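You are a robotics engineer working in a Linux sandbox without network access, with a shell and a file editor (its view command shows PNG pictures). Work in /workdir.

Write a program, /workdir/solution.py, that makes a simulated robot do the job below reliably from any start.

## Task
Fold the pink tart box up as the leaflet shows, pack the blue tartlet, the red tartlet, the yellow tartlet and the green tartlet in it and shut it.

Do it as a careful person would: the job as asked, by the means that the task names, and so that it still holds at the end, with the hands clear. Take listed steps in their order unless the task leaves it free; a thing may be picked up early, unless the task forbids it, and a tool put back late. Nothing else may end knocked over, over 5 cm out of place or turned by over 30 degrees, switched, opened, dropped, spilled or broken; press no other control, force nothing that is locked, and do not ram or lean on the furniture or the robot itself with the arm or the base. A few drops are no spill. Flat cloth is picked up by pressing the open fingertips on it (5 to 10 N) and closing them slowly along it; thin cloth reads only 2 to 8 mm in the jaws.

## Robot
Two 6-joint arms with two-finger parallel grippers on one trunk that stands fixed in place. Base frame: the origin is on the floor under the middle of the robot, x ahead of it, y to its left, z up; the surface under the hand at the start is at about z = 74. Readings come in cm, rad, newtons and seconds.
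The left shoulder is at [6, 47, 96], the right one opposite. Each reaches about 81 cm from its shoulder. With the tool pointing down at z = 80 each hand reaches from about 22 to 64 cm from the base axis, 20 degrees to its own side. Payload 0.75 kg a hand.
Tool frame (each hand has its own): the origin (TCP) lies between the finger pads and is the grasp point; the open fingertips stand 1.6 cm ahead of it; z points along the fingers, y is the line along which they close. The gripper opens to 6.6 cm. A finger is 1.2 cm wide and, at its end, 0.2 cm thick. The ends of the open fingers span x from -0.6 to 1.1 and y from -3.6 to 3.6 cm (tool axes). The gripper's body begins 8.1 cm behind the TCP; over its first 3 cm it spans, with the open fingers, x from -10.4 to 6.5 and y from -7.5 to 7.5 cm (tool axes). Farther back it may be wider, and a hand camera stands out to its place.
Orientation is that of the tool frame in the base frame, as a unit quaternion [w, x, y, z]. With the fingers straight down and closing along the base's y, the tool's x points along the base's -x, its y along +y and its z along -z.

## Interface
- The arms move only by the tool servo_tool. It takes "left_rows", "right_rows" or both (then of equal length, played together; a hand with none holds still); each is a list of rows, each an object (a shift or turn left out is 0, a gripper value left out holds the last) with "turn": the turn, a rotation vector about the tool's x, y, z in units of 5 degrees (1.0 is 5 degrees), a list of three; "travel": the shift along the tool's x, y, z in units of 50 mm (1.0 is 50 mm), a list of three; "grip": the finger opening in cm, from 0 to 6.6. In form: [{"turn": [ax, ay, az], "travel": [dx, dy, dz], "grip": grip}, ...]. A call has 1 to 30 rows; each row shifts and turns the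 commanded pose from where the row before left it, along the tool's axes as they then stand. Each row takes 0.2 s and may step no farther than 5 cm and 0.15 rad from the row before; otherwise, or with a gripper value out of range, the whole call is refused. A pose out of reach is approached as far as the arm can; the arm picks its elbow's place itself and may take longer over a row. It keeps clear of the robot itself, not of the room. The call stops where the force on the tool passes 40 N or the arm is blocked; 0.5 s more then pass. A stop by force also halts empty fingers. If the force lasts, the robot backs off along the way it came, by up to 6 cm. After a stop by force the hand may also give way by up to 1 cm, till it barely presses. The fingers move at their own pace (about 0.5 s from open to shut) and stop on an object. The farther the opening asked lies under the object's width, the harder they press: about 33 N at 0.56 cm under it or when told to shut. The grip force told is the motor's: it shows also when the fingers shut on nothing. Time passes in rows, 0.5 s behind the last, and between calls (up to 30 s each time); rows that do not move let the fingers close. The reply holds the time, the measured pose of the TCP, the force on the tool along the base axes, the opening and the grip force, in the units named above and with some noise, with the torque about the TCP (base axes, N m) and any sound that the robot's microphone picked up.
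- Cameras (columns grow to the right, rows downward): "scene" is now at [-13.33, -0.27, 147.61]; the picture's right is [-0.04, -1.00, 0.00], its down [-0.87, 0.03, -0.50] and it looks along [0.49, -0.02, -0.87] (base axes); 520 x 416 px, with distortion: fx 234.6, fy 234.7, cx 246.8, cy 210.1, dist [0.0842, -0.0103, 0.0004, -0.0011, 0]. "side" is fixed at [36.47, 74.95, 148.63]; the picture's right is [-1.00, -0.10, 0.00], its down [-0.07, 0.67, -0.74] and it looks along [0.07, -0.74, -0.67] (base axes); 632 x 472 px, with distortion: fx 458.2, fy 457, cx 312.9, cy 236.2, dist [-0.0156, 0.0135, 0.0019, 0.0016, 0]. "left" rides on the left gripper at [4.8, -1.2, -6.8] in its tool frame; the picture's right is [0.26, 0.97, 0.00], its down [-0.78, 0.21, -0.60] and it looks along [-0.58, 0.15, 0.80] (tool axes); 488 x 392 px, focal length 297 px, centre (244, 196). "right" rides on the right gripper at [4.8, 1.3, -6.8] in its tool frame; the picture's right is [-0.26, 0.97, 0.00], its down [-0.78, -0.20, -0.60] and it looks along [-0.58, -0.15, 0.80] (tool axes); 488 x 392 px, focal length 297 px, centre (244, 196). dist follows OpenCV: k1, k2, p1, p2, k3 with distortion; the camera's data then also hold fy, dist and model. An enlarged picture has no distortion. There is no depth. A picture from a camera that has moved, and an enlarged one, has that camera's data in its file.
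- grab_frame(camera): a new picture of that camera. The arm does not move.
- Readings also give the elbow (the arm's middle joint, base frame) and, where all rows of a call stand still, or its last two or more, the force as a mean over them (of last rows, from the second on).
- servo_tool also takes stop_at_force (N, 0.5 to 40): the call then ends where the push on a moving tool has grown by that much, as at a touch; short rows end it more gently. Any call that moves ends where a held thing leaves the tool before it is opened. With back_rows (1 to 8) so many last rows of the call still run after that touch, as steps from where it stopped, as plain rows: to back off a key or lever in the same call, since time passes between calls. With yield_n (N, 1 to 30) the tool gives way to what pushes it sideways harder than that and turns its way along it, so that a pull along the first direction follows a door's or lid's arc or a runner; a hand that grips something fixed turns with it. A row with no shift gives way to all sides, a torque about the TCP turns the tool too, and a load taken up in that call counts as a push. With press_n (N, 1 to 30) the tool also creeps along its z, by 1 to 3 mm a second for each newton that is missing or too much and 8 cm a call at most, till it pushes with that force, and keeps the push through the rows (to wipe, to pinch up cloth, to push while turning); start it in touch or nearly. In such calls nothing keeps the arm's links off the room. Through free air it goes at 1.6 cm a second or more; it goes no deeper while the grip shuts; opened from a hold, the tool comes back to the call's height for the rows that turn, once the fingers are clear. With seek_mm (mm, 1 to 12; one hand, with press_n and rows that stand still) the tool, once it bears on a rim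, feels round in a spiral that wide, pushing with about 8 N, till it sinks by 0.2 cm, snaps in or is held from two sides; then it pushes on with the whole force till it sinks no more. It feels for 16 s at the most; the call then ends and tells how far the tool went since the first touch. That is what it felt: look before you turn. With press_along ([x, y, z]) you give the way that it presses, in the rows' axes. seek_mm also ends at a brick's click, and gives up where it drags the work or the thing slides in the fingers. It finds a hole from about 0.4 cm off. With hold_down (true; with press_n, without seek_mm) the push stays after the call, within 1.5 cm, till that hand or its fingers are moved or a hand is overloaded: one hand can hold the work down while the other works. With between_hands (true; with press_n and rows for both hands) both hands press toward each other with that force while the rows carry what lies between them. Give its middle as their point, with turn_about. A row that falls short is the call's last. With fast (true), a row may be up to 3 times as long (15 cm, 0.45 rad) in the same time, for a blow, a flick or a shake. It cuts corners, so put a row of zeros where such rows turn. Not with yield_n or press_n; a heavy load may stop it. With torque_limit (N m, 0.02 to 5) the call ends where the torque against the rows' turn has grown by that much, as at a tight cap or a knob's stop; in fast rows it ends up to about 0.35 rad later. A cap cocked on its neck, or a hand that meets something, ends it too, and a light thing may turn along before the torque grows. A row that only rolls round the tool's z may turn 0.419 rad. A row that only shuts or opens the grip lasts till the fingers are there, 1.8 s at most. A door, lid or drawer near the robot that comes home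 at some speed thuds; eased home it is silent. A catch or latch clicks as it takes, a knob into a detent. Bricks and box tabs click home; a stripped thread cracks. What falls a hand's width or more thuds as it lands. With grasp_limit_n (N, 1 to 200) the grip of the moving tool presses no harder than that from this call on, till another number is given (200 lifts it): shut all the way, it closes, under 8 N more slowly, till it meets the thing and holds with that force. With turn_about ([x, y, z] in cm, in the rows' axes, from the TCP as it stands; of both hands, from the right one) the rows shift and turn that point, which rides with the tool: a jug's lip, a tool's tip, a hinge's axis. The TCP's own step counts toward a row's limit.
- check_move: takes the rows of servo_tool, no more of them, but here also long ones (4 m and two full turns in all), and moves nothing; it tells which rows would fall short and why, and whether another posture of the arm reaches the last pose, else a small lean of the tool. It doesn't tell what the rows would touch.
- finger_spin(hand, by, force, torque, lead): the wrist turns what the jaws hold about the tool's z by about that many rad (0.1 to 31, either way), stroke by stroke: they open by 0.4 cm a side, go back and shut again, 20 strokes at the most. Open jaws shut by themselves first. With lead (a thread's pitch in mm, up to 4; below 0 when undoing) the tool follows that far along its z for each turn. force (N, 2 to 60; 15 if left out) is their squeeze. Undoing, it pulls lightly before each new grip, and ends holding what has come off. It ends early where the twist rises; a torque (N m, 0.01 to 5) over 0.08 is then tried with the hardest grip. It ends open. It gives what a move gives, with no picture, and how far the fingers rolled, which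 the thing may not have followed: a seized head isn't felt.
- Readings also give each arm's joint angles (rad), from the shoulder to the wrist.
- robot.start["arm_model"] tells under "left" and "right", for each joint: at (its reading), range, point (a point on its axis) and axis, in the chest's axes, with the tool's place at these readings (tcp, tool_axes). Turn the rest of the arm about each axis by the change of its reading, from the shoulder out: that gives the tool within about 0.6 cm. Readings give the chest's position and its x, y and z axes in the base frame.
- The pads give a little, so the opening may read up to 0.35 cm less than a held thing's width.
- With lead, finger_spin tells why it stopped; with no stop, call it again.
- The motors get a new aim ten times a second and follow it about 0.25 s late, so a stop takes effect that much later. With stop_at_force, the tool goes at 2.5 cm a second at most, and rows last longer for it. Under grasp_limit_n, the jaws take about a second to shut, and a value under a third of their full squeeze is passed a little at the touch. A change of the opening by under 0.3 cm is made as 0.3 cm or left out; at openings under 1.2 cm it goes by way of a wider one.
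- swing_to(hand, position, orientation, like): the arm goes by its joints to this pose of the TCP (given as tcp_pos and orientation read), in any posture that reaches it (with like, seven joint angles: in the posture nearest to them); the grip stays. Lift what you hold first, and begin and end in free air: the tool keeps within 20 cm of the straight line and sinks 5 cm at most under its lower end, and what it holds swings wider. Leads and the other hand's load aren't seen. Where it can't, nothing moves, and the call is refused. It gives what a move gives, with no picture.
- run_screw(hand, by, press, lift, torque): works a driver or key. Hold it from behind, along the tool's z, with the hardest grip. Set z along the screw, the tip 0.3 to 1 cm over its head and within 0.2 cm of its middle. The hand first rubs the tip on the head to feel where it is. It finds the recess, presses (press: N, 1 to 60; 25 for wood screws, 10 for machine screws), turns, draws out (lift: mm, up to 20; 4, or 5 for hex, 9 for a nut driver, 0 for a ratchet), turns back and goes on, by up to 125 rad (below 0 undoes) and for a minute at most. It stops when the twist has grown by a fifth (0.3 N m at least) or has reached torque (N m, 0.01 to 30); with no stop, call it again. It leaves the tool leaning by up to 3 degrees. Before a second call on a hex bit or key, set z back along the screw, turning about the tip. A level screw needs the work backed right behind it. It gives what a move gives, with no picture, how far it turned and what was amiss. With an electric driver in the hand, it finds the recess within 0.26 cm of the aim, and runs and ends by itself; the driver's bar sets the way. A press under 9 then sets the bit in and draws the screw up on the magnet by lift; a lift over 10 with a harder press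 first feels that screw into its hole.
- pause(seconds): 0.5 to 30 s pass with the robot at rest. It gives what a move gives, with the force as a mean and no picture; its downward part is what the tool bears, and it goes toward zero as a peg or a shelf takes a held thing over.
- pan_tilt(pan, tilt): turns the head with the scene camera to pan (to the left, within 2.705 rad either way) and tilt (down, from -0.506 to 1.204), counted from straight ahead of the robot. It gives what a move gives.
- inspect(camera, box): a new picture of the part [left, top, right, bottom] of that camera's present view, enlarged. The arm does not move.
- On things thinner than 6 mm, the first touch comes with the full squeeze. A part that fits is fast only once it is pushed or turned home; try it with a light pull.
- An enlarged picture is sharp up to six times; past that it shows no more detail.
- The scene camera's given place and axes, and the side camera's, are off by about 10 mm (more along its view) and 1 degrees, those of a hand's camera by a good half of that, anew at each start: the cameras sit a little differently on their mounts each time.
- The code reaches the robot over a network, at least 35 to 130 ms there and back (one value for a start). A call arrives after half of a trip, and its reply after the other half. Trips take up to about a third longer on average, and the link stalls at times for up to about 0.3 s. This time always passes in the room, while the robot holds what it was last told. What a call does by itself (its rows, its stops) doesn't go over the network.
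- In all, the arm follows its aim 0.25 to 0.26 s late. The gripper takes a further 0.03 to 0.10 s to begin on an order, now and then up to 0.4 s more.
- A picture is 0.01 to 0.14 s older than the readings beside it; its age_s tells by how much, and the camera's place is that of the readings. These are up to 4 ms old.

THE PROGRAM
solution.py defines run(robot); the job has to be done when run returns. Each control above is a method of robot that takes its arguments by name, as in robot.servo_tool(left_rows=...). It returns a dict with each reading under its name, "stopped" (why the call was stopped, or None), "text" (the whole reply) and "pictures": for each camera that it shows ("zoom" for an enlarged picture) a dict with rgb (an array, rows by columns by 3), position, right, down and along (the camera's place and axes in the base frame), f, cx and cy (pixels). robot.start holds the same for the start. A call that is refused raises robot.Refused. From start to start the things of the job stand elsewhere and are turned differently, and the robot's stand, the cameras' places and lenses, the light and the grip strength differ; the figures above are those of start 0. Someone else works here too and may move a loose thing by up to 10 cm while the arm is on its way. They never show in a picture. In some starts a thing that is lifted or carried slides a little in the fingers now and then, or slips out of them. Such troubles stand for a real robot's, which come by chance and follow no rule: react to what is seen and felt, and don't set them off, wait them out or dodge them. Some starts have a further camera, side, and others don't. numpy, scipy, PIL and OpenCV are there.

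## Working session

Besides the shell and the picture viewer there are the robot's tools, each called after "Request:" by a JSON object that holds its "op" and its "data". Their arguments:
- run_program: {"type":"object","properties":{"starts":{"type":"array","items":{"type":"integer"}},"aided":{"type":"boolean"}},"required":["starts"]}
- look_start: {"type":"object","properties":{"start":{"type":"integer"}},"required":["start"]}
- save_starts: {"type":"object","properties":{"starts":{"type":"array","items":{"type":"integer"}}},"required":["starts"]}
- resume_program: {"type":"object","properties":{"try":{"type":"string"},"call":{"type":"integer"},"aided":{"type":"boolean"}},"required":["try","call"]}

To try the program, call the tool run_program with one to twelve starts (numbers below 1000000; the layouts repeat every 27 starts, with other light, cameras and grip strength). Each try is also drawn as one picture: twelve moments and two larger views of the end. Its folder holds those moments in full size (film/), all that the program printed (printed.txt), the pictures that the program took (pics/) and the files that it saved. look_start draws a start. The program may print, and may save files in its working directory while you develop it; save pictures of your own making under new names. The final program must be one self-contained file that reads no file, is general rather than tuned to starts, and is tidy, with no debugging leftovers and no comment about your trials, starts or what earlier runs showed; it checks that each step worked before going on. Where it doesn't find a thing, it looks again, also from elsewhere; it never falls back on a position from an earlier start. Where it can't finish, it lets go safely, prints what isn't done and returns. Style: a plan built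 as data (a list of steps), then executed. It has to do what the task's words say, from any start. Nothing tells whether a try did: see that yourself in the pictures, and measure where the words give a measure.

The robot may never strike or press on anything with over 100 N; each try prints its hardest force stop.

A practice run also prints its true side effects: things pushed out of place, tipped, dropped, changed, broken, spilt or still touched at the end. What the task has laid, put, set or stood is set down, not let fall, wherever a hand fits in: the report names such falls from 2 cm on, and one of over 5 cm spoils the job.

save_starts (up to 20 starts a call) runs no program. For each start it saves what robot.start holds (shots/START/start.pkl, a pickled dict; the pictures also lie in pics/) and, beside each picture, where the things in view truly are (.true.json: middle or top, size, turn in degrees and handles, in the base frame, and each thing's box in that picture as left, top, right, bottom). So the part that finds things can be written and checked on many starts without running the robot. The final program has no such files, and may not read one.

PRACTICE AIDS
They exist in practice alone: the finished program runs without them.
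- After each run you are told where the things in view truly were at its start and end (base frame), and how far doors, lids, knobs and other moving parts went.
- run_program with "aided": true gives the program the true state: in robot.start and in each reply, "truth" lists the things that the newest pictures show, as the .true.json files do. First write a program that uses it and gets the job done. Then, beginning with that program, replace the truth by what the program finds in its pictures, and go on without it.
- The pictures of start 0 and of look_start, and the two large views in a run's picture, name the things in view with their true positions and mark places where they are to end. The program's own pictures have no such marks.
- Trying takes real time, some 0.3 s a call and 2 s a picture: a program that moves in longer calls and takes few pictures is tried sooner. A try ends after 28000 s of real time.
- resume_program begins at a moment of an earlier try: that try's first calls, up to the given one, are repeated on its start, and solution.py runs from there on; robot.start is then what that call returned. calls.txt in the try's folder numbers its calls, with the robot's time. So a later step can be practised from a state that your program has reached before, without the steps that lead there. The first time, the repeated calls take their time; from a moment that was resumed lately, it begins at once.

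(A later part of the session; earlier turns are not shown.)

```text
truly, at the end (base frame, cm): pink tart box middle [39.8, -4.4, 74.1], turned 2.0 degrees; blue tartlet middle [42.9, -5.8, 75.7], turned 173.0 degrees; pink tart box inside top [39.8, -4.2, 74.3], turned 2.0 degrees; red tartlet middle [36.7, -6.4, 75.7], turned -108.0 degrees; yellow tartlet middle [42.9, 0.6, 75.7], turned -178.0 degrees; green tartlet middle [36.4, 0.0, 75.7], turned 61.0 degrees; pink tart box wall top middle [40.2, -12.2, 79.8], turned to 92.9 degrees (shut 90.0, open 0.0); pink tart box left front ear middle [34.9, -12.4, 77.0], turned to 89.6 degrees (shut 90.0, open 0.0); pink tart box front wall middle [40.2, -12.5, 77.0], turned to 89.5 degrees (shut 90.0, open 0.0); pink tart box inner wall middle [40.1, -11.8, 77.0], turned to 86.4 degrees (shut 90.0, open 0.0); pink tart box lid flap middle [40.1, -11.4, 76.8], turned to 85.4 degrees (shut 90.0, open 0.0); pink tart box right front ear middle [45.4, -12.0, 77.0], turned to 89.6 degrees (shut 90.0, open 0.0); pink tart box left side middle [31.7, -4.7, 77.0], turned to 89.7 degrees (shut 90.0, open 0.0); pink tart box left lid wing middle [32.1, -4.2, 77.3], turned to 88.5 degrees (shut 90.0, open 0.0); pink tart box lid middle [39.8, -3.7, 79.5], turned to 94.4 degrees (shut 90.0, open 0.0); pink tart box back wall middle [39.5, 3.9, 77.0], turned to 88.0 degrees (shut 90.0, open 0.0)
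truly, parts that move: pink tart box lid turns from 90 (shut) to 0 (open) degrees: 0 at the start, -0.5 to 94.4 on the way, 94.4 at the end; pink tart box back wall turns from 90 (shut) to 0 (open) degrees: -0 at the start, -0.2 to 90.4 on the way, 88 at the end; pink tart box left lid wing turns from 90 (shut) to 0 (open) degrees: 0 at the start, 0 to 168.3 on the way, 88.5 at the end; pink tart box left back ear turns from 90 (shut) to 0 (open) degrees: 0 at the start, -55.7 to 152.3 on the way, 89.5 at the end; pink tart box right lid wing turns from 90 (shut) to 0 (open) degrees: 0 at the start, 0 to 168.3 on the way, 99.4 at the end; pink tart box right back ear turns from 90 (shut) to 0 (open) degrees: 0 at the start, -69.5 to 151.8 on the way, 89.5 at the end; pink tart box lid flap turns from 90 (shut) to 0 (open) degrees: 0 at the start, -37.4 to 126.6 on the way, 85.4 at the end; pink tart box left side turns from 90 (shut) to 0 (open) degrees: -0 at the start, -0 to 154.1 on the way, 89.7 at the end
The box is folded, packed and shut.

start 1067: the program ran to its end; ended at 1312 s after 593 calls; force stops 1, the hardest at 40 N; side effects: none; picture: runs/074_start1067/film.png
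truly, at the start (base frame, cm): pink tart box middle [45.1, -3.2, 74.1], turned 16.0 degrees; blue tartlet middle [64.8, 41.1, 75.4], turned -27.0 degrees; pink tart box inside top [45.1, -3.0, 74.3], turned 16.0 degrees; red tartlet middle [42.1, 43.0, 75.4], turned 133.0 degrees; yellow tartlet middle [69.7, -20.2, 75.4], turned -169.0 degrees; green tartlet middle [54.8, -30.5, 75.4], turned 51.0 degrees; pink tart box left front ear middle [37.5, -16.6, 74.1], turned to -0.0 degrees (shut 90.0, open 0.0); pink tart box lid middle [39.3, 17.5, 74.1], turned to 0.0 degrees (shut 90.0, open 0.0); pink tart box front wall middle [48.1, -13.8, 74.1], turned to -0.0 degrees (shut 90.0, open 0.0); pink tart box lid flap middle [36.5, 27.2, 74.1], turned to 0.0 degrees (shut 90.0, open 0.0); pink tart box left side middle [34.5, -6.2, 74.1], turned to -0.0 degrees (shut 90.0, open 0.0); pink tart box wall top middle [49.0, -16.9, 74.1], turned to -0.0 degrees (shut 90.0, open 0.0); pink tart box left lid wing middle [29.6, 15.1, 74.1], turned to 0.0 degrees (shut 90.0, open 0.0); pink tart box inner wall middle [49.9, -19.9, 74.1], turned to -0.0 degrees (shut 90.0, open 0.0); pink tart box right lid wing middle [48.7, 20.5, 74.1], turned to 0.0 degrees (shut 90.0, open 0.0); pink tart box back wall middle [42.1, 7.4, 74.1], turned to -0.0 degrees (shut 90.0, open 0.0)
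truly, at the end (base frame, cm): pink tart box middle [38.6, -2.6, 74.1], turned 3.0 degrees; blue tartlet middle [35.5, -4.3, 75.7], turned -39.0 degrees; pink tart box inside top [38.5, -2.4, 74.3], turned 3.0 degrees; red tartlet middle [41.3, -4.2, 75.7], turned 56.0 degrees; yellow tartlet middle [36.6, 1.6, 75.7], turned -142.0 degrees; pink tart box wall top middle [38.9, -10.4, 79.8], turned to 92.4 degrees (shut 90.0, open 0.0); pink tart box left front ear middle [33.7, -10.7, 77.0], turned to 89.6 degrees (shut 90.0, open 0.0); pink tart box front wall middle [38.9, -10.8, 77.0], turned to 89.5 degrees (shut 90.0, open 0.0); pink tart box inner wall middle [38.9, -10.1, 77.0], turned to 86.9 degrees (shut 90.0, open 0.0); pink tart box lid flap middle [38.9, -9.6, 77.1], turned to 86.3 degrees (shut 90.0, open 0.0); pink tart box right front ear middle [44.1, -10.2, 77.0], turned to 89.6 degrees (shut 90.0, open 0.0); pink tart box back wall middle [38.2, 5.7, 77.0], turned to 87.9 degrees (shut 90.0, open 0.0); pink tart box left back ear middle [33.0, 5.0, 77.0], turned to 89.9 degrees (shut 90.0, open 0.0); pink tart box right back ear middle [43.4, 5.5, 77.0], turned to 89.5 degrees (shut 90.0, open 0.0); pink tart box left side middle [30.4, -3.0, 77.0], turned to 89.7 degrees (shut 90.0, open 0.0); pink tart box lid middle [38.5, -1.9, 79.7], turned to 93.5 degrees (shut 90.0, open 0.0)
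truly, parts that move: pink tart box left front ear turns from 90 (shut) to 0 (open) degrees: -0 at the start, -61.6 to 154.4 on the way, 89.6 at the end; pink tart box lid turns from 90 (shut) to 0 (open) degrees: 0 at the start, -0.3 to 93.5 on the way, 93.5 at the end; pink tart box front wall turns from 90 (shut) to 0 (open) degrees: -0 at the start, -0.2 to 90.5 on the way, 89.5 at the end; pink tart box lid flap turns from 90 (shut) to 0 (open) degrees: 0 at the start, -41.6 to 123.3 on the way, 86.3 at the end; pink tart box left side turns from 90 (shut) to 0 (open) degrees: -0 at the start, -0 to 155.8 on the way, 89.7 at the end; pink tart box wall top turns from 90 (shut) to 0 (open) degrees: -0 at the start, -0 to 94 on the way, 92.4 at the end; pink tart box left lid wing turns from 90 (shut) to 0 (open) degrees: 0 at the start, 0 to 168.7 on the way, 89.1 at the end; pink tart box inner wall turns from 90 (shut) to 0 (open) degrees: -0 at the start, -0 to 135.6 on the way, 86.9 at the end
The box is folded, packed and shut.

start 1068: the program ran to its end; ended at 1266 s after 576 calls; force stops 0; side effects: none; picture: runs/074_start1068/film.png
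truly, at the start (base frame, cm): pink tart box middle [40.9, 0.9, 74.1], turned -10.0 degrees; blue tartlet middle [69.7, 37.1, 75.4], turned 45.0 degrees; pink tart box inside top [40.9, 1.0, 74.3], turned -10.0 degrees; red tartlet middle [35.9, 36.3, 75.4], turned -31.0 degrees; yellow tartlet middle [41.1, -30.5, 75.4], turned 0.0 degrees; green tartlet middle [64.8, -31.1, 75.4], turned 0.0 degrees; pink tart box front wall middle [38.9, -10.0, 74.1], turned to -0.0 degrees (shut 90.0, open 0.0); pink tart box wall top middle [38.3, -13.1, 74.1], turned to -0.0 degrees (shut 90.0, open 0.0); pink tart box left front ear middle [28.1, -7.7, 74.1], turned to -0.0 degrees (shut 90.0, open 0.0); pink tart box inner wall middle [37.7, -16.2, 74.1], turned to -0.0 degrees (shut 90.0, open 0.0); pink tart box left side middle [30.1, 2.9, 74.1], turned to -0.0 degrees (shut 90.0, open 0.0); pink tart box right front ear middle [49.8, -11.7, 74.1], turned to -0.0 degrees (shut 90.0, open 0.0); pink tart box left back ear middle [32.0, 13.4, 74.1], turned to 0.0 degrees (shut 90.0, open 0.0); pink tart box right side middle [51.7, -1.1, 74.1], turned to -0.0 degrees (shut 90.0, open 0.0); pink tart box back wall middle [42.9, 11.7, 74.1], turned to -0.0 degrees (shut 90.0, open 0.0); pink tart box left lid wing middle [35.1, 24.2, 74.1], turned to 0.0 degrees (shut 90.0, open 0.0)
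truly, at the end (base frame, cm): pink tart box middle [39.3, -1.8, 74.1], turned 0.0 degrees; blue tartlet middle [35.9, -3.7, 75.7], turned -46.0 degrees; pink tart box inside top [39.3, -1.6, 74.3], turned 0.0 degrees; red tartlet middle [42.3, -3.6, 75.7], turned -105.0 degrees; yellow tartlet middle [36.2, 2.5, 75.7], turned -95.0 degrees; green tartlet middle [42.1, 2.5, 75.7], turned 32.0 degrees; pink tart box wall top middle [39.4, -9.7, 79.8], turned to 92.9 degrees (shut 90.0, open 0.0); pink tart box left front ear middle [34.2, -9.7, 77.0], turned to 89.6 degrees (shut 90.0, open 0.0); pink tart box front wall middle [39.4, -10.0, 77.0], turned to 89.5 degrees (shut 90.0, open 0.0); pink tart box inner wall middle [39.4, -9.3, 77.0], turned to 86.3 degrees (shut 90.0, open 0.0); pink tart box lid flap middle [39.4, -8.8, 76.9], turned to 85.5 degrees (shut 90.0, open 0.0); pink tart box right front ear middle [44.6, -9.6, 77.0], turned to 89.6 degrees (shut 90.0, open 0.0); pink tart box left back ear middle [34.1, 6.0, 77.0], turned to 89.9 degrees (shut 90.0, open 0.0); pink tart box back wall middle [39.3, 6.5, 77.0], turned to 87.9 degrees (shut 90.0, open 0.0); pink tart box right back ear middle [44.5, 6.1, 77.0], turned to 89.5 degrees (shut 90.0, open 0.0)
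truly, parts that move: pink tart box front wall turns from 90 (shut) to 0 (open) degrees: -0 at the start, -0.1 to 90.6 on the way, 89.5 at the end; pink tart box wall top turns from 90 (shut) to 0 (open) degrees: -0 at the start, -2.6 to 94.3 on the way, 92.9 at the end; pink tart box left front ear turns from 90 (shut) to 0 (open) degrees: -0 at the start, -58.5 to 157 on the way, 89.6 at the end; pink tart box inner wall turns from 90 (shut) to 0 (open) degrees: -0 at the start, -0 to 137.6 on the way, 86.3 at the end; pink tart box left side turns from 90 (shut) to 0 (open) degrees: -0 at the start, -0 to 154.8 on the way, 90.1 at the end; pink tart box right front ear turns from 90 (shut) to 0 (open) degrees: -0 at the start, -69.4 to 155.8 on the way, 89.6 at the end; pink tart box left back ear turns from 90 (shut) to 0 (open) degrees: 0 at the start, -58.4 to 155.2 on the way, 89.9 at the end; pink tart box right side turns from 90 (shut) to 0 (open) degrees: -0 at the start, -0 to 158.3 on the way, 90.2 at the end
The box is folded, packed and shut.

start 1069: the program ran to its end; ended at 1299 s after 587 calls; force stops 0; side effects: none; picture: runs/074_start1069/film.png
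truly, at the start (base frame, cm): pink tart box middle [35.0, -8.8, 74.1], turned -34.0 degrees; blue tartlet middle [31.5, 23.4, 75.4], turned -21.0 degrees; pink tart box inside top [35.1, -8.6, 74.3], turned -34.0 degrees; red tartlet middle [48.0, 38.8, 75.4], turned -50.0 degrees; yellow tartlet middle [34.0, -40.5, 75.4], turned -60.0 degrees; green tartlet middle [44.6, -42.2, 75.4], turned 45.0 degrees; pink tart box left back ear middle [31.9, 6.3, 74.1], turned to 0.0 degrees (shut 90.0, open 0.0); pink tart box left lid wing middle [39.1, 14.9, 74.1], turned to 0.0 degrees (shut 90.0, open 0.0); pink tart box back wall middle [41.2, 0.4, 74.1], turned to -0.0 degrees (shut 90.0, open 0.0); pink tart box lid middle [47.1, 9.1, 74.1], turned to 0.0 degrees (shut 90.0, open 0.0); pink tart box right front ear middle [38.1, -23.9, 74.1], turned to -0.0 degrees (shut 90.0, open 0.0); pink tart box left side middle [25.9, -2.6, 74.1], turned to -0.0 degrees (shut 90.0, open 0.0); pink tart box right side middle [44.2, -15.0, 74.1], turned to -0.0 degrees (shut 90.0, open 0.0); pink tart box lid flap middle [52.7, 17.4, 74.1], turned to 0.0 degrees (shut 90.0, open 0.0); pink tart box wall top middle [27.1, -20.6, 74.1], turned to -0.0 degrees (shut 90.0, open 0.0); pink tart box front wall middle [28.9, -17.9, 74.1], turned to -0.0 degrees (shut 90.0, open 0.0)
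truly, at the end (base frame, cm): pink tart box middle [39.4, -4.0, 74.1], turned 0.0 degrees; blue tartlet middle [35.8, -5.4, 75.7], turned -73.0 degrees; pink tart box inside top [39.4, -3.9, 74.3], turned 0.0 degrees; red tartlet middle [42.4, -6.0, 75.7], turned -124.0 degrees; yellow tartlet middle [42.5, 0.1, 75.7], turned -70.0 degrees; green tartlet middle [35.8, 0.7, 75.7], turned 167.0 degrees; pink tart box wall top middle [39.5, -11.9, 79.8], turned to 92.5 degrees (shut 90.0, open 0.0); pink tart box left front ear middle [34.2, -11.9, 77.0], turned to 89.6 degrees (shut 90.0, open 0.0); pink tart box front wall middle [39.5, -12.2, 77.0], turned to 89.5 degrees (shut 90.0, open 0.0); pink tart box inner wall middle [39.5, -11.5, 77.0], turned to 86.7 degrees (shut 90.0, open 0.0); pink tart box lid flap middle [39.5, -11.1, 77.1], turned to 86.3 degrees (shut 90.0, open 0.0); pink tart box right front ear middle [44.7, -11.9, 77.0], turned to 89.6 degrees (shut 90.0, open 0.0); pink tart box left side middle [31.3, -4.1, 77.0], turned to 89.7 degrees (shut 90.0, open 0.0); pink tart box left back ear middle [34.2, 3.8, 77.0], turned to 90.1 degrees (shut 90.0, open 0.0); pink tart box lid middle [39.4, -3.3, 79.6], turned to 93.6 degrees (shut 90.0, open 0.0); pink tart box left lid wing middle [31.7, -3.6, 77.4], turned to 88.6 degrees (shut 90.0, open 0.0)
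truly, parts that move: pink tart box left back ear turns from 90 (shut) to 0 (open) degrees: 0 at the start, -52.2 to 154.8 on the way, 90.1 at the end; pink tart box left lid wing turns from 90 (shut) to 0 (open) degrees: 0 at the start, 0 to 160.2 on the way, 88.6 at the end; pink tart box back wall turns from 90 (shut) to 0 (open) degrees: -0 at the start, -0.9 to 90.5 on the way, 87.9 at the end; pink tart box lid turns from 90 (shut) to 0 (open) degrees: 0 at the start, -0.4 to 93.6 on the way, 93.6 at the end; pink tart box right front ear turns from 90 (shut) to 0 (open) degrees: -0 at the start, -70.4 to 156.5 on the way, 89.6 at the end; pink tart box left side turns from 90 (shut) to 0 (open) degrees: -0 at the start, -0 to 153 on the way, 89.7 at the end; pink tart box right side turns from 90 (shut) to 0 (open) degrees: -0 at the start, -0 to 158.6 on the way, 90.5 at the end; pink tart box lid flap turns from 90 (shut) to 0 (open) degrees: 0 at the start, -31.7 to 122.4 on the way, 86.3 at the end
The box is folded, packed and shut.
```

```bash
cd /workdir; ls fin; cat dev/build.sh; grep -n "does not reach" -r fin; grep -n "^def \|^class \|^    def " fin/*tart* fin/*pack* 2>/dev/null
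```

```text
bench.py
box.py
calib.py
fold.py
head.py
kin.py
lid.py
pack.py
plan.py
rig.py
see.py
tart.py
track.py
#!/bin/bash
# build.sh [STOP]: with a number, a traced build that ends after that step; without, the final file
cd /workdir; { for f in head kin box see track tart rig calib bench fold lid pack plan; do cat fin/$f.py; [ $f = plan ] || { echo; [ $f = head ] || echo; }; done; if [ -n "$1" ]; then echo "STOP=$1"; cat dev/trace.py; fi; } > solution.py
python3 -m py_compile solution.py
fin/rig.py:216:                raise Failed(f"the {hand} arm does not reach {np.round(target[:3, 3])}")
fin/tart.py:5:def rings(*sizes):
fin/tart.py:13:def glazed(picture, colour):
fin/tart.py:19:def crusty(picture):
fin/tart.py:23:def spot_tartlet(picture, looks, taken=()):
fin/tart.py:35:def resting(tilt):
fin/tart.py:40:def fit_posture(picture, colour, foot):
fin/tart.py:46:    def match(point, tilt, facing):
fin/tart.py:66:def fit_tartlet(picture, colour, point, height_doubt=0.4):
fin/tart.py:87:def find_leaflet(picture):
fin/tart.py:103:def bare_spots(picture):
fin/pack.py:10:def viewing(bench, point, distance):
fin/pack.py:22:def hand_views(bench, points, distance):
fin/pack.py:32:def find_tartlets(bench):
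fin/pack.py:35:    def take(picture, colours):
fin/pack.py:58:def in_box(bench, colour):
fin/pack.py:63:def off_blank(box, point):
fin/pack.py:67:def off_work(bench, point):
fin/pack.py:75:def finger_room(bench, goal, tartlets):
fin/pack.py:84:def grasp(arm, foot, turn, lean, grip):
fin/pack.py:90:def best_grasp(bench, hand, foot, lean, grip, others):
fin/pack.py:100:def clearance(bench, start, end, t):
fin/pack.py:109:def carrying(bench, foot, plan, t):
fin/pack.py:114:def plan_carry(bench, colour, targets):
fin/pack.py:130:def free_slots(bench, colour):
fin/pack.py:143:def free_spots(bench, colour, overview):
fin/pack.py:155:def sight_tartlet(bench, hand, colour, near, within):
fin/pack.py:166:def close_on(bench, hand, colour, goal):
fin/pack.py:176:def take_tartlet(bench, colour, plan):
fin/pack.py:193:def set_down(bench, plan):
fin/pack.py:204:def carry_tartlet(bench, colour, plan):
fin/pack.py:229:def turning(bench, middle, tilt, by, option):
fin/pack.py:241:def turn_over(bench, colour, overview, middle, tilt, facing):
fin/pack.py:246:    def room(option, part):
fin/pack.py:269:def stand_up(bench, colour):
fin/pack.py:285:def set_aside(bench, colour):
fin/pack.py:292:def in_the_way(bench):
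fin/pack.py:298:def clear_table(bench):
fin/pack.py:303:def pack(bench, colour, spot):
fin/pack.py:319:def is_packed(bench, colour):
```

View /workdir/runs/074_start1060/film.png

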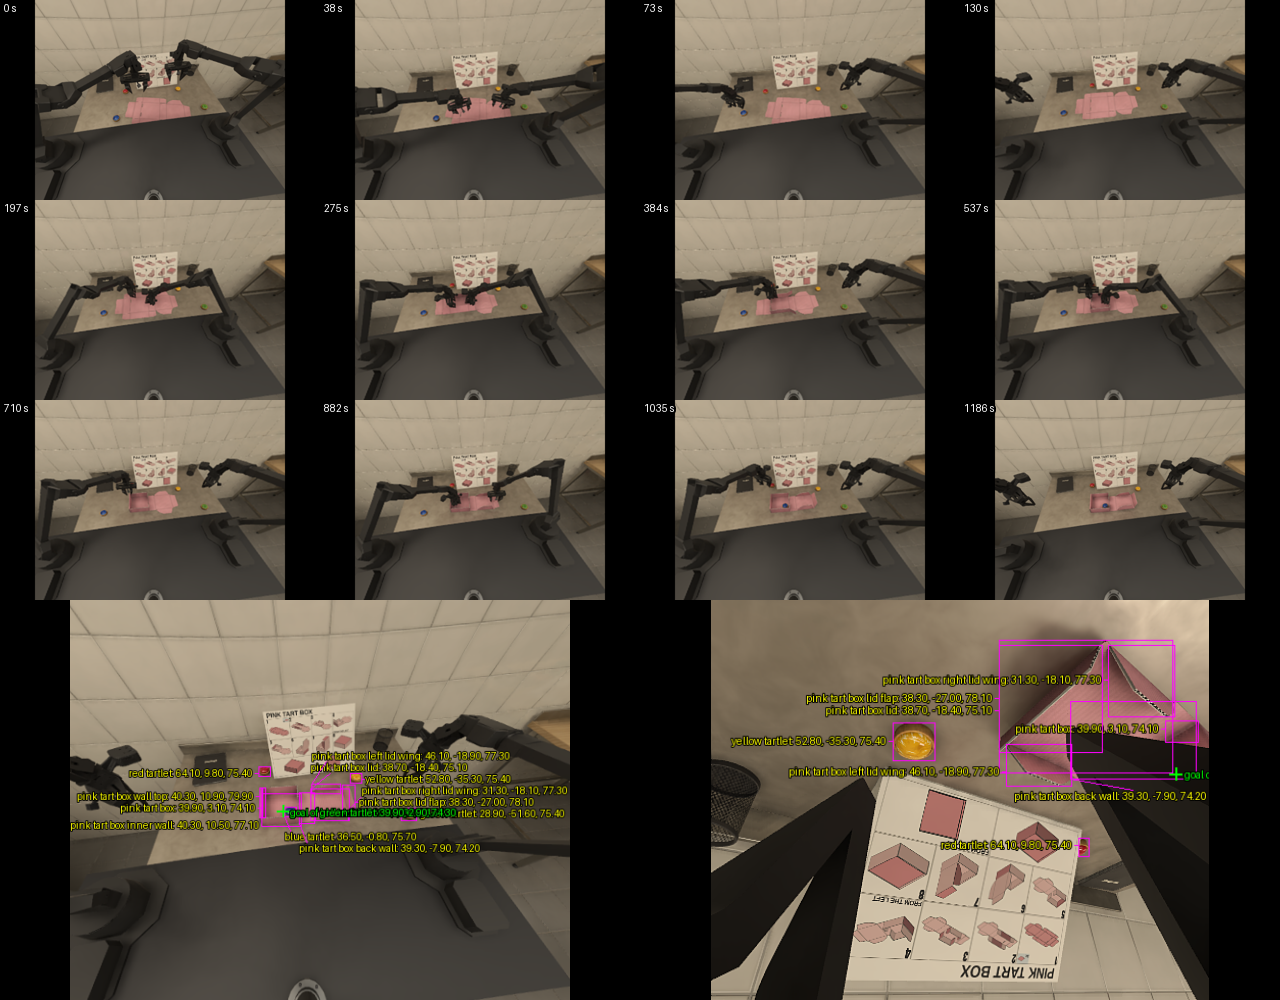

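```bash
cd /workdir && cat fin/pack.py
```

```text
SLOTS = [(-3.1, -2.0), (3.1, -2.0), (-3.1, 4.3), (3.1, 4.3)]
FINGERS = np.array([(a * (0.55 + wide * t), b * (0.01 + y + thick * t), TIP - 5.4 * t) for t in np.linspace(0, 1.2, 16)
                    for a in (-1, 0, 1) for b in (-1, 1) for wide, y, thick in ((1.75, 0, 0.52), (1.2, 0.1, 1.5), (0.6, 0.2, 2.5))])
WALLS = cKDTree(np.concatenate([np.linspace(a, b, 60) * (s, 1) for s in (-1, 1) for a, b in (
    ((8.16, -8.16), (8.16, 7.82)), ((0, -7.5), (8.16, -7.5)), ((0, -8.16), (8.16, -8.16)), ((2.3, 7.82), (8.16, 7.82)),
    ((7.5, 14.5), (7.5, 28.5)), ((0, 29.16), (7.2, 29.16)))]))
Carry = namedtuple("Carry", "score hand lean pick place target")


def viewing(bench, point, distance):
    """The hands that can hold their camera a distance from a point, the nearer first, each with its steepest such pose."""
    for hand in sorted(SIDE, key=lambda hand: -point[1] * SIDE[hand]):
        arm, goals = bench.arm[hand], []
        for lean, swerve in product((-20, -10, 0, 10, 20), (0, 30, -30)):
            T = frame(outreach(arm, point, lean, swerve=swerve))
            goals.append(Goal(shifted(T, point - apply(T @ arm.camera, [0, 0, distance])), OPEN))
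        goals = [goal for goal in goals if goal.at[2, 3] > TABLE + 9 and bench.leeway(hand, [goal]).min() > 0.5]
        if goals:
            yield hand, goals[0]


def hand_views(bench, points, distance):
    """Pictures of some points from the hands' cameras, one after the other."""
    for point in points:
        for hand, goal in viewing(bench, np.array(point, float), distance):
            bench.travel(hand, goal)
            picture = bench.rig.hand_picture(hand)
            bench.park(hand)
            yield picture


def find_tartlets(bench):
    """Finds all tartlets anew, with the hands' cameras too where the head's does not show one.
    One that fell may show only its crust."""
    def take(picture, colours):
        for colour in sorted(colours, key=lambda colour: colour in bench.fallen):
            score, foot = spot_tartlet(picture, glazed(picture, colour))
            if score < 0.3 and colour in bench.fallen:
                others = [p for other, p in bench.tartlets.items() if other != colour]
                score, foot = spot_tartlet(picture, glazed(picture, colour) | crusty(picture), others)
            if score > 0.3:
                bench.tartlets[colour] = foot
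        return [colour for colour in GLAZE if colour not in bench.tartlets]
    bench.park(*SIDE)
    bench.tartlets = {}
    overview = bench.rig.scene_picture(TABLE_VIEW)
    take(overview, GLAZE)
    missing = take(bench.look(), [colour for colour in GLAZE if colour not in bench.tartlets or in_box(bench, colour)])
    views = hand_views(bench, [(x, y, TABLE) for x, y in ((42, 0), (34, 32), (34, -32), (56, 28), (56, -28))], 36)
    while missing:
        picture = next(views, None)
        if picture is None:
            raise Failed(f"the {missing[0]} tartlet is not to be seen")
        missing = take(picture, missing)
    return overview


def in_box(bench, colour):
    x, y, _ = apply(inv(bench.B), bench.tartlets[colour])
    return bench.locked and abs(x) < 6 and abs(y) < 6


def off_blank(box, point):
    return -cv2.pointPolygonTest(OUTLINE.astype("f4"), apply(inv(box.frame), point)[:2].tolist(), True)


def off_work(bench, point):
    """How far a tartlet at a point keeps off the way that the blank is dragged and the room that the hands need round it."""
    if bench.locked:
        return off_blank(bench.box, point) - 5
    return min([off_blank(box, point) - 3.8 for box in bench.way_to(FAR)]
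               + [off_blank(bench.wanted(spot), point) - 5.8 for spot in (FAR, NEAR, NEAR_WING)])


def finger_room(bench, goal, tartlets):
    """How far the fingers keep off the open box's walls and off some tartlets."""
    points = apply(goal.at, FINGERS + np.sign(FINGERS * Y) * goal.grip / 2)
    local = apply(inv(bench.B), points)
    body = np.interp(points[:, 2] - TABLE, [2.0, 3.2, 3.3], [2.7, 1.0, -9])
    return min([WALLS.query(local[local[:, 2] < 6.1, :2])[0].min() + 0.2 if bench.locked else 9.0]
               + [(np.linalg.norm(points[:, :2] - p[:2], axis=1) - body).min() for p in tartlets])


def grasp(arm, foot, turn, lean, grip):
    """The fingertips on either side of a tartlet's wall; turn counts from the way that the arm reaches out."""
    R = outreach(arm, foot, lean, swerve=turn)
    return Goal(frame(R, foot + UP * (0.6 + abs(lean) / 120) - R[:, 2] * (TIP - 0.15)), grip)


def best_grasp(bench, hand, foot, lean, grip, others):
    """The score and turn of the grasp that has the most room."""
    options = []
    for turn in range(-160, 161, 10):
        goal = grasp(bench.arm[hand], foot, turn, lean, grip)
        room = min(bench.leeway(hand, [goal, raised(goal, 8)]).min(), 1.0)
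        options.append((min(room, finger_room(bench, goal, others) / 0.7 if room > 0 else 0) - abs(turn) / 1500, turn))
    return max(options)


def clearance(bench, start, end, t):
    """How high a tartlet has to be carried a share t of its way: over the other tartlets, over the box's walls,
    or over the wings and the flap that stand on the open lid."""
    x, y, _ = apply(inv(bench.B), [start + (end - start) * u for u in (max(t - 0.1, 0), min(t + 0.1, 1))]).T
    if not bench.locked or not np.any((np.abs(x) < 14.2) & (y > -14.2) & (y < 37.5)):
        return 3.6
    return 7.0 if y.max() < 9 else max(cover(bench.box.angle["back wall"], bench.box.angle["lid"])[2], 1.5) + 7.2


def carrying(bench, foot, plan, t):
    point = foot + (plan.target - foot) * t + UP * clearance(bench, foot, plan.target, t)
    return grasp(bench.arm[plan.hand], point, plan.pick + (plan.place - plan.pick) * t, plan.lean, 0.0)


def plan_carry(bench, colour, targets):
    """The best way to take a tartlet to one of some targets, given for each hand as (point, bonus); None if there is none.
    Ways in which it has been missed before count for less."""
    foot, others = bench.tartlets[colour], [p for other, p in bench.tartlets.items() if other != colour]
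    options = []
    for hand, lean in product(SIDE, (0, 10, -10, 20, -20, 30, -30, 40)):
        a, pick = best_grasp(bench, hand, foot, lean, OPEN, others)
        cost = abs(lean) / 500 + 0.15 * bench.missed.count((colour, hand, lean))
        for point, bonus in targets[hand] if a > 0 else []:
            b, place = best_grasp(bench, hand, point, lean, 5.8, others)
            plan = Carry(min(a, b) + bonus - cost, hand, lean, pick, place, point)
            if b > 0 and bench.leeway(hand, [carrying(bench, foot, plan, t) for t in np.linspace(0, 1, 11)]).min() > 0:
                options.append(plan)
    return max(options, key=lambda plan: plan.score, default=None)


def free_slots(bench, colour):
    """Places in the box that are left for a tartlet, eased away from the others; each hand prefers the two farther from it."""
    others = [apply(inv(bench.B), p)[:2] for other, p in bench.tartlets.items() if other != colour]
    targets = {hand: [] for hand in SIDE}
    for slot in np.array(SLOTS):
        if all(np.linalg.norm(slot - p) > 4 for p in others):
            for p in others * 3:
                slot = np.clip(slot + unit(slot - p) * max(6.1 - np.linalg.norm(slot - p), 0), (-4.2, -2.5), (4.2, 4.6))
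            for hand, sign in ((bench.back, -1), (bench.front, 1)):
                targets[hand].append((apply(bench.B, [*slot, CARD]), 0.25 * (sign * (slot[1] - 1) > 0)))
    return targets


def free_spots(bench, colour, overview):
    """Bare places on the table for a tartlet, near where it stands and out of the work's way."""
    foot, others = bench.tartlets[colour], [p for other, p in bench.tartlets.items() if other != colour]
    spots = [p for p in bare_spots(overview)
             if off_work(bench, p) > 1.5 and bench.off_leaflet([p])[0] > 8 and all(np.linalg.norm(p - o) > 8.5 for o in others)]
    targets = {}
    for hand, arm in bench.arm.items():
        costs = [np.linalg.norm(p - foot) / 100 + max(np.linalg.norm((p - arm.kin.shoulder)[:2]) - 46, 0) / 10 for p in spots]
        targets[hand] = [(spots[i], -costs[i]) for i in np.argsort(costs)[:12:4]]
    return targets


def sight_tartlet(bench, hand, colour, near, within):
    """Where the hand's camera shows a tartlet's foot, which has to be near a point."""
    picture = bench.rig.hand_picture(hand)
    score, rough = spot_tartlet(picture, glazed(picture, colour))
    foot, share = fit_tartlet(picture, colour, rough + UP * (near[2] - TABLE))
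    foot = np.r_[(foot if share > 0.6 else rough)[:2], near[2]]
    if score < 0.25 or np.linalg.norm(foot - near) > within:
        raise Failed(f"the {colour} tartlet is no longer where it was")
    return foot


def close_on(bench, hand, colour, goal):
    """Goes down round a tartlet and grips it lightly. It counts as fallen till it has been set down."""
    bench.fallen.add(colour)
    bench.run(hand, [goal], 0.8)
    bench.rig.settle(hand)
    bench.run(hand, [Goal(grip=0.0)], rows=8, grasp_limit_n=5)
    if not 4.7 < bench.arm[hand].width < 5.7:
        raise Failed(f"the {colour} tartlet is not between the fingers")


def take_tartlet(bench, colour, plan):
    """Takes a tartlet lightly by its wall; gives the place where it stood."""
    hand, arm = plan.hand, bench.arm[plan.hand]
    foot = bench.tartlets[colour] + UP * CARD * in_box(bench, colour)
    take = grasp(arm, foot, plan.pick, plan.lean, OPEN)
    back = -(take.at @ arm.camera)[:3, 2]
    sights = [Goal(shifted(take.at, back * far + UP * max(4.5 - back[2] * far, 0)), OPEN) for far in (6, 4, 2, 0)]
    bench.hover(hand, bench.choose(hand, lambda sight: [sight, raised(sight, 6)], sights), 0.0, 12.0, settle=False)
    foot = sight_tartlet(bench, hand, colour, foot, 2.5)
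    take = grasp(arm, foot, plan.pick, plan.lean, OPEN)
    bench.run(hand, [raised(take, 3.3)])
    bench.rig.settle(hand)
    sight_tartlet(bench, hand, colour, foot, 0.8)
    close_on(bench, hand, colour, take)
    return foot


def set_down(bench, plan):
    hand = plan.hand
    put = grasp(bench.arm[hand], plan.target + UP * 0.1, plan.place, plan.lean, 0.0)
    bench.run(hand, [raised(put, 3)], 1.2)
    bench.rig.settle(hand)
    bench.run(hand, [put], 0.5)
    bench.run(hand, [Goal(grip=5.85)] * 3)
    bench.run(hand, [Goal(shifted(put.at, UP * 8))], 1.5, grasp_limit_n=200)
    bench.park(hand)


def carry_tartlet(bench, colour, plan):
    """Carries a tartlet to the plan's target and sets it down; back where it stood if something goes wrong on the way."""
    hand, arm, box = plan.hand, bench.arm[plan.hand], bench.B
    bench.missed.append((colour, hand, plan.lean))
    foot = take_tartlet(bench, colour, plan)
    try:
        for shares, speed in (([0], 1.0), ((0.1, 0.2, 0.3, 0.4, 0.5), 1.6), ((0.6, 0.7, 0.8, 0.9, 1), 1.6)):
            bench.run(hand, [carrying(bench, foot, plan, t) for t in shares], speed, joints=shares[0] > 0)
            if arm.width < 4.5:
                raise Failed(f"the {colour} tartlet has slipped from the fingers")
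        if plan.target[2] > TABLE:
            bench.look()
            plan = plan._replace(target=apply(bench.B @ inv(box), plan.target))
            bench.run(hand, [carrying(bench, foot, plan, 1)], 1.2)
    except Failed:
        if arm.width > 4.5:
            bench.rise(hand, height=12.0)
            bench.run(hand, [grasp(arm, foot + UP * 10, plan.pick, plan.lean, 0.0)], 1.6, joints=True)
            set_down(bench, plan._replace(target=foot, place=plan.pick))
        raise
    set_down(bench, plan)
    bench.fallen.discard(colour)
    bench.missed.pop()


def turning(bench, middle, tilt, by, option):
    """The path on which a hand takes a tilted tartlet across its wall, turns it by an angle, and sets it on a spot."""
    hand, sign, lean, pick, place, spot = option
    end, path = spot + UP * (resting(tilt - by) + 0.15), []
    for t, up in [(0, 0)] + [(t, 1) for t in np.linspace(0, 1, 7)] + [(1, 0)]:
        point = middle + (end - middle) * t
        point[2] = TABLE + 2.5 + clearance(bench, middle, end, t) if up else point[2]
        R = outreach(bench.arm[hand], point, lean + sign * by * t, swerve=pick + (place - pick) * t)
        path.append(Goal(frame(R, point - R[:, 2] * (TIP - 0.6)), OPEN))
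    return path


def turn_over(bench, colour, overview, middle, tilt, facing):
    """Turns a tilted tartlet so far that it settles on its base, or on its rim if it lay upside down."""
    others, by = [p for other, p in bench.tartlets.items() if other != colour], min(tilt - 20, 85)
    spots, options = free_spots(bench, colour, overview), []

    def room(option, part):
        path = turning(bench, middle, tilt, by, option)[part]
        return min(bench.leeway(option[0], path).min(), finger_room(bench, path[0], others) / 0.7, 1.0)
    for hand, sign, lean in product(SIDE, (1, -1), range(-40, 51, 10)):
        way = middle - bench.arm[hand].kin.shoulder
        across = np.degrees(wrap(np.radians(facing + 90 - 90 * sign) - np.arctan2(way[1], way[0])))
        picks = range(-150, 151, 30) if tilt == 180 else [across]
        pick = max(picks, key=lambda pick: room((hand, sign, lean, pick, pick, middle), slice(2)))
        if -40 <= lean + sign * by <= 50 and room((hand, sign, lean, pick, pick, middle), slice(2)) > 0:
            options += [(hand, sign, lean, pick, pick + more, spot) for more in range(-90, 91, 30) for spot, _ in spots[hand]]
    option = max(options, key=lambda option: room(option, slice(None)) - abs(option[4] - option[3]) / 900, default=None)
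    if option is None or room(option, slice(None)) < 0:
        raise Failed(f"there is no way to stand the {colour} tartlet up")
    hand, path = option[0], turning(bench, middle, tilt, by, option)
    bench.hover(hand, path[0], 4.5, 14.0)
    close_on(bench, hand, colour, path[0])
    bench.run(hand, [Goal(goal.at) for goal in path[1:-1]] + [Goal(shifted(path[-1].at, UP * 2))], 1.2, joints=True)
    bench.rig.settle(hand)
    bench.run(hand, [Goal(path[-1].at)], 0.5)
    bench.run(hand, [path[-1]] * 4 + [raised(path[-1], 6)], 1.2, grasp_limit_n=200)
    bench.park(hand)


def stand_up(bench, colour):
    """Finds the tartlets; looks closely at one that has fallen, and turns it till it stands upright."""
    for _ in range(4):
        overview = find_tartlets(bench)
        if colour not in bench.fallen:
            return overview
        foot = bench.tartlets[colour] + UP * CARD * in_box(bench, colour)
        fits = (fit_posture(picture, colour, foot) for picture in hand_views(bench, [foot + UP * 2], 22))
        _, middle, tilt, facing = next((fit for fit in fits if fit[0] > 0.25), (None,) * 4)
        if tilt == 0:
            return overview
        if tilt:
            turn_over(bench, colour, overview, middle, tilt, facing)
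    raise Failed(f"the {colour} tartlet does not stand upright")


def set_aside(bench, colour):
    plan = plan_carry(bench, colour, free_spots(bench, colour, stand_up(bench, colour)))
    if plan is None:
        raise Failed(f"there is no way to move the {colour} tartlet")
    carry_tartlet(bench, colour, plan)


def in_the_way(bench):
    """The tartlets that stand where the box is to be folded, and those that have fallen."""
    find_tartlets(bench)
    return [colour for colour, foot in bench.tartlets.items() if off_work(bench, foot) < 0 or colour in bench.fallen]


def clear_table(bench):
    for colour in in_the_way(bench):
        set_aside(bench, colour)


def pack(bench, colour, spot):
    """Packs a tartlet, by way of a nearer place on the table where one grasp does not serve for both ends.
    A box that is still empty is first dragged back if it has come to lie far from its spot."""
    if np.any(np.greater(bench.astray(spot), (6, 20))) and not any(in_box(bench, other) for other in bench.tartlets):
        bench.drag(spot)
    stand_up(bench, colour)
    plan = plan_carry(bench, colour, free_slots(bench, colour))
    if plan is None or plan.score < 0.4:
        set_aside(bench, colour)
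        find_tartlets(bench)
        plan = plan_carry(bench, colour, free_slots(bench, colour))
    if plan is None:
        raise Failed(f"there is no way to pack the {colour} tartlet")
    carry_tartlet(bench, colour, plan)


def is_packed(bench, colour):
    """Whether a tartlet has been set down in the box and is seen there, clear of where the flap comes down."""
    find_tartlets(bench)
    return colour not in bench.fallen and in_box(bench, colour) and apply(inv(bench.B), bench.tartlets[colour])[1] > -3.3
```

```bash
cd /workdir && cat fin/rig.py
```

```text
TIP = 1.6
OPEN = 6.6


class Failed(Exception):
    """A step that cannot be carried out."""


def delta(x):
    return frame(rot(x[3:]), x[:3])


def blend(A, B, t):
    return frame(A[:3, :3] @ rot(rotvec(A[:3, :3].T @ B[:3, :3]) * t), A[:3, 3] + (B[:3, 3] - A[:3, 3]) * t)


def shifted(T, v):
    return frame(T[:3, :3], T[:3, 3] + v)


class Goal:
    """Where a hand is to be: a pose or joint angles, the finger opening, the force it exerts, and the tool's point that counts."""

    def __init__(self, at=None, grip=None, push=(0, 0, 0), tip=(0, 0, TIP)):
        self.at, self.grip, self.push, self.tip = at, grip, np.array(push, float), np.array(tip, float)


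class Arm:
    """One arm: its aim, the slack of its joints, and the errors of its readings."""
    SLACK = np.array([0.003, 0.019, 0.010, 0.004, 0.006, 0.003])
    SAG = np.array([0, -0.007, 0.001, 0, -0.003, 0])
    STIFF = np.array([43.0, 200.0, 210.0, 78.0, 37.0, 10.0])

    def __init__(self, hand, reply):
        self.hand, self.kin = hand, Kinematics(hand)
        self.offset = np.zeros(6)
        self.camera, self.mount = inv(read_pose(reply, hand)) @ camera_frame(reply["pictures"][hand]), np.eye(4)
        self.learnt = np.zeros((2, 6))
        self.grip = reply[hand + "_gripper_width"]
        self.read(reply)
        self.command = self.kin.fk(self.q)
        self.restart()

    def read(self, reply):
        joints = read_joints(reply, self.hand)
        fine = self.kin.ik(read_pose(reply, self.hand), joints)
        self.q = fine if fine is not None and np.abs(fine - joints).max() < 0.01 else joints
        self.force = np.array(reply[self.hand + "_wrist_force"], float)
        self.width = reply[self.hand + "_gripper_width"]

    def restart(self):
        self.aim, self.way, self.push = self.q.copy(), np.zeros(6), np.zeros(3)

    def point(self):
        return self.aim, self.grip, self.push

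    def pose(self):
        return self.kin.fk(self.q + self.offset)

    def goal(self):
        return self.kin.fk(self.aim + self.offset)

    def solve(self, T):
        """Joint angles that put the tool truly at T with the wrist bent downward, or None."""
        q = self.kin.ik(T)
        if q is None:
            return None
        q = q - self.offset
        return q if np.all(q > self.kin.LOW + [.05, .05, .3, .05, 1.93, .05]) and np.all(q < self.kin.HIGH - 0.05) else None

    def learn(self):
        """Corrects the slack of the joints that have come to rest in free air."""
        miss = self.aim - self.q
        for side, way in enumerate((-1, 1)):
            self.learnt[side] = np.clip(self.learnt[side] + np.where(self.way * way > 0.9, miss, 0), -0.018, 0.018)
        self.way = np.where(np.abs(miss) > 0.001, np.sign(miss), self.way)

    def lead(self, q, grip, push):
        """The joint command for an aim: led by the slack the way that each joint moves, and by its give under the push."""
        self.way = np.clip(self.way + 12 * (q - self.aim) / self.SLACK, -1, 1)
        self.aim, self.grip, self.push = q, grip, push
        slack = self.way * self.SLACK + (self.learnt[0] * (1 - self.way) + self.learnt[1] * (1 + self.way)) / 2
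        return self.kin.fk(q + self.SAG + slack + self.kin.jacobian(q)[:3].T @ push / 100 / self.STIFF)

    def parts(self, command):
        step = inv(self.command) @ command
        return int(max(np.linalg.norm(step[:3, 3]) / 4.8, np.linalg.norm(rotvec(step[:3, :3])) / 0.145)) + 1

    def rows(self, command, parts):
        rows, begin = [], self.command
        for i in range(1, parts + 1):
            pose = blend(begin, command, i / parts)
            step, self.command = inv(self.command) @ pose, pose
            rows.append({"travel": (step[:3, 3] / 5).tolist(), "turn": (np.degrees(rotvec(step[:3, :3])) / 5).tolist(),
                         "grip": float(np.clip(self.grip, 0, OPEN))})
        return rows


class Rig:
    """Both arms, moved in true poses of the base frame, and the cameras."""

    def __init__(self, robot):
        self.robot, self.heard = robot, ""
        self.arm = {hand: Arm(hand, robot.start) for hand in SIDE}
        self.scene, self.scene_mount = robot.start["pictures"]["scene"], np.eye(4)

    def listen(self, reply):
        self.heard += " ".join(line for line in reply["text"].split("\n") if line.startswith("heard"))
        return reply

    def take(self, reply):
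        for arm in self.arm.values():
            arm.read(reply)
        return self.listen(reply)

    def wait(self, seconds):
        self.take(self.robot.pause(seconds=seconds))

    def eye(self, picture):
        """The true frame of the camera that took a picture."""
        if "hand" not in picture:
            return picture["told"] @ self.scene_mount
        arm = self.arm[picture["hand"]]
        return arm.kin.fk(picture["q"] + arm.offset) @ arm.camera @ arm.mount

    def hand_picture(self, hand):
        arm = self.arm[hand]
        picture = dict(self.robot.grab_frame(camera=hand)["pictures"][hand], hand=hand)
        q = arm.kin.ik(camera_frame(picture) @ inv(arm.camera), arm.q)
        picture["q"] = q if q is not None and np.abs(q - arm.q).max() < 0.02 else arm.q
        return dict(picture, frame=self.eye(picture))

    def scene_picture(self, points):
        """An enlarged picture from the head that takes in some points."""
        uv = project(self.scene, inv(camera_frame(self.scene)), points)[0]
        size = np.array(self.scene["rgb"].shape[1::-1])
        half = np.minimum((np.ptp(uv, axis=0) * 1.06 / size).max(), 1) * size / 2
        middle = np.clip((uv.min(0) + uv.max(0)) / 2, half, size - half)
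        part = np.r_[middle - half, middle + half].astype(int).tolist()
        picture = dict(self.listen(self.robot.inspect(camera="scene", box=part))["pictures"]["zoom"])
        picture["told"] = camera_frame(picture)
        return dict(picture, frame=self.eye(picture))

    def turn_head(self, pan, tilt):
        self.take(self.robot.pan_tilt(pan=pan, tilt=tilt))
        self.scene = self.robot.grab_frame(camera="scene")["pictures"]["scene"]

    def regain(self, hand):
        """Makes the place where a hand has got to its commanded pose, so that this is known again."""
        now = self.take(self.robot.pause(seconds=0.5))
        with suppress(self.robot.Refused):
            self.take(self.robot.swing_to(hand=hand, position=now[hand + "_tcp_pos"], orientation=now[hand + "_orientation"],
                                          like=now[hand + "_joint angles"]))
        self.arm[hand].command = read_pose(now, hand)

    def play(self, paths, resumes=2, **options):
        """Runs one list of (joints, grip, push) for each hand, all of one length.
        Takes the move up again where it was only interrupted."""
        rows, due = {hand: [] for hand in paths}, []
        for k, points in enumerate(zip(*paths.values())):
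            commands = {hand: self.arm[hand].lead(*point) for hand, point in zip(paths, points)}
            parts = max(self.arm[hand].parts(command) for hand, command in commands.items())
            due += [k] * parts
            for hand, command in commands.items():
                rows[hand] += self.arm[hand].rows(command, parts)
        for i in range(0, len(due), 30):
            reply = self.take(self.robot.servo_tool(**{hand + "_rows": rows[hand][i:i + 30] for hand in rows}, **options))
            stop, short = reply["stopped"], re.search(r"out of reach.*", reply["text"])
            if stop:
                for arm in self.arm.values():
                    arm.command = arm.kin.fk(arm.q)
                slipped = re.search(r"row (\d+).*held thing left", stop)
                row = i + int(slipped[1]) - 1 if slipped else None
            elif short:
                for hand in paths:
                    self.regain(hand)
                row = min(i + 30, len(due)) - 1 if all(float(cm) < 1 for cm in re.findall(r"short by ([\d.]+) cm", short[0])) else None
            else:
                continue
            if row is None or not resumes:
                for hand in SIDE if stop else paths:
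                    self.arm[hand].restart()
                raise Failed(f"a move was cut short: {stop or short[0]}")
            rest = {hand: path[due[row]:] for hand, path in paths.items()}
            idle = {hand: [arm.point()] * (due[-1] + 1 - due[row]) for hand, arm in self.arm.items()}
            return self.play({**idle, **rest}, resumes - 1, **options)

    def run(self, stages, speed=2.0, joints=False, rows=1, **options):
        """Goes through stages {hand: goal}, on straight lines or by the joints, each in so many rows at least."""
        hands = [hand for hand in SIDE if any(hand in stage for stage in stages)]
        paths = {hand: [self.arm[hand].point()] for hand in hands}
        for stage in stages:
            n = rows
            while True:
                legs = {hand: self.leg(hand, paths[hand][-1], stage.get(hand), n, joints) for hand in hands}
                need = max(self.strain(hand, [paths[hand][-1]] + legs[hand], speed) for hand in hands)
                if need <= 1.001:
                    break
                n = max(n + 1, int(n * need))
                if n > 150:
                    raise Failed("a move passes a singular posture")
            for hand in hands:
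                paths[hand] += legs[hand]
        self.play({hand: path[1:] for hand, path in paths.items()}, **options)

    def leg(self, hand, begin, goal, n, joints):
        arm, (q, grip, push) = self.arm[hand], begin
        if goal is None:
            return [begin] * n
        target, end_grip = q if goal.at is None else goal.at, grip if goal.grip is None else goal.grip
        start, points = arm.kin.fk(q + arm.offset), []
        end = target if target.ndim == 1 else arm.solve(target) if joints else None
        for i in range(1, n + 1):
            q = begin[0] + (end - begin[0]) * i / n if end is not None else arm.solve(blend(start, target, i / n))
            if q is None:
                raise Failed(f"the {hand} arm does not reach {np.round(target[:3, 3])}")
            points.append((q, grip + (end_grip - grip) * i / n, push + (goal.push - push) * i / n))
        return points

    def strain(self, hand, path, speed):
        """The longest step of a path, as a share of what a row may do."""
        poses = [self.arm[hand].kin.fk(q) for q, _, _ in path]
        steps = [inv(a) @ b for a, b in zip(poses, poses[1:])]
        return max(max(np.linalg.norm(s[:3, 3]) for s in steps) / speed, max(np.linalg.norm(rotvec(s[:3, :3])) for s in steps) / 0.1,
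                   np.abs(np.diff([q for q, _, _ in path], axis=0)).max() / 0.2)

    def settle(self, hand):
        """Works off what is left between aim and reading, for a hand in free air."""
        arm = self.arm[hand]
        for within in (0.2, 0.25, 0.3, 0.38):
            if np.linalg.norm(arm.pose()[:3, 3] - arm.goal()[:3, 3]) < within:
                return
            arm.learn()
            self.play({hand: [arm.point()]})
```

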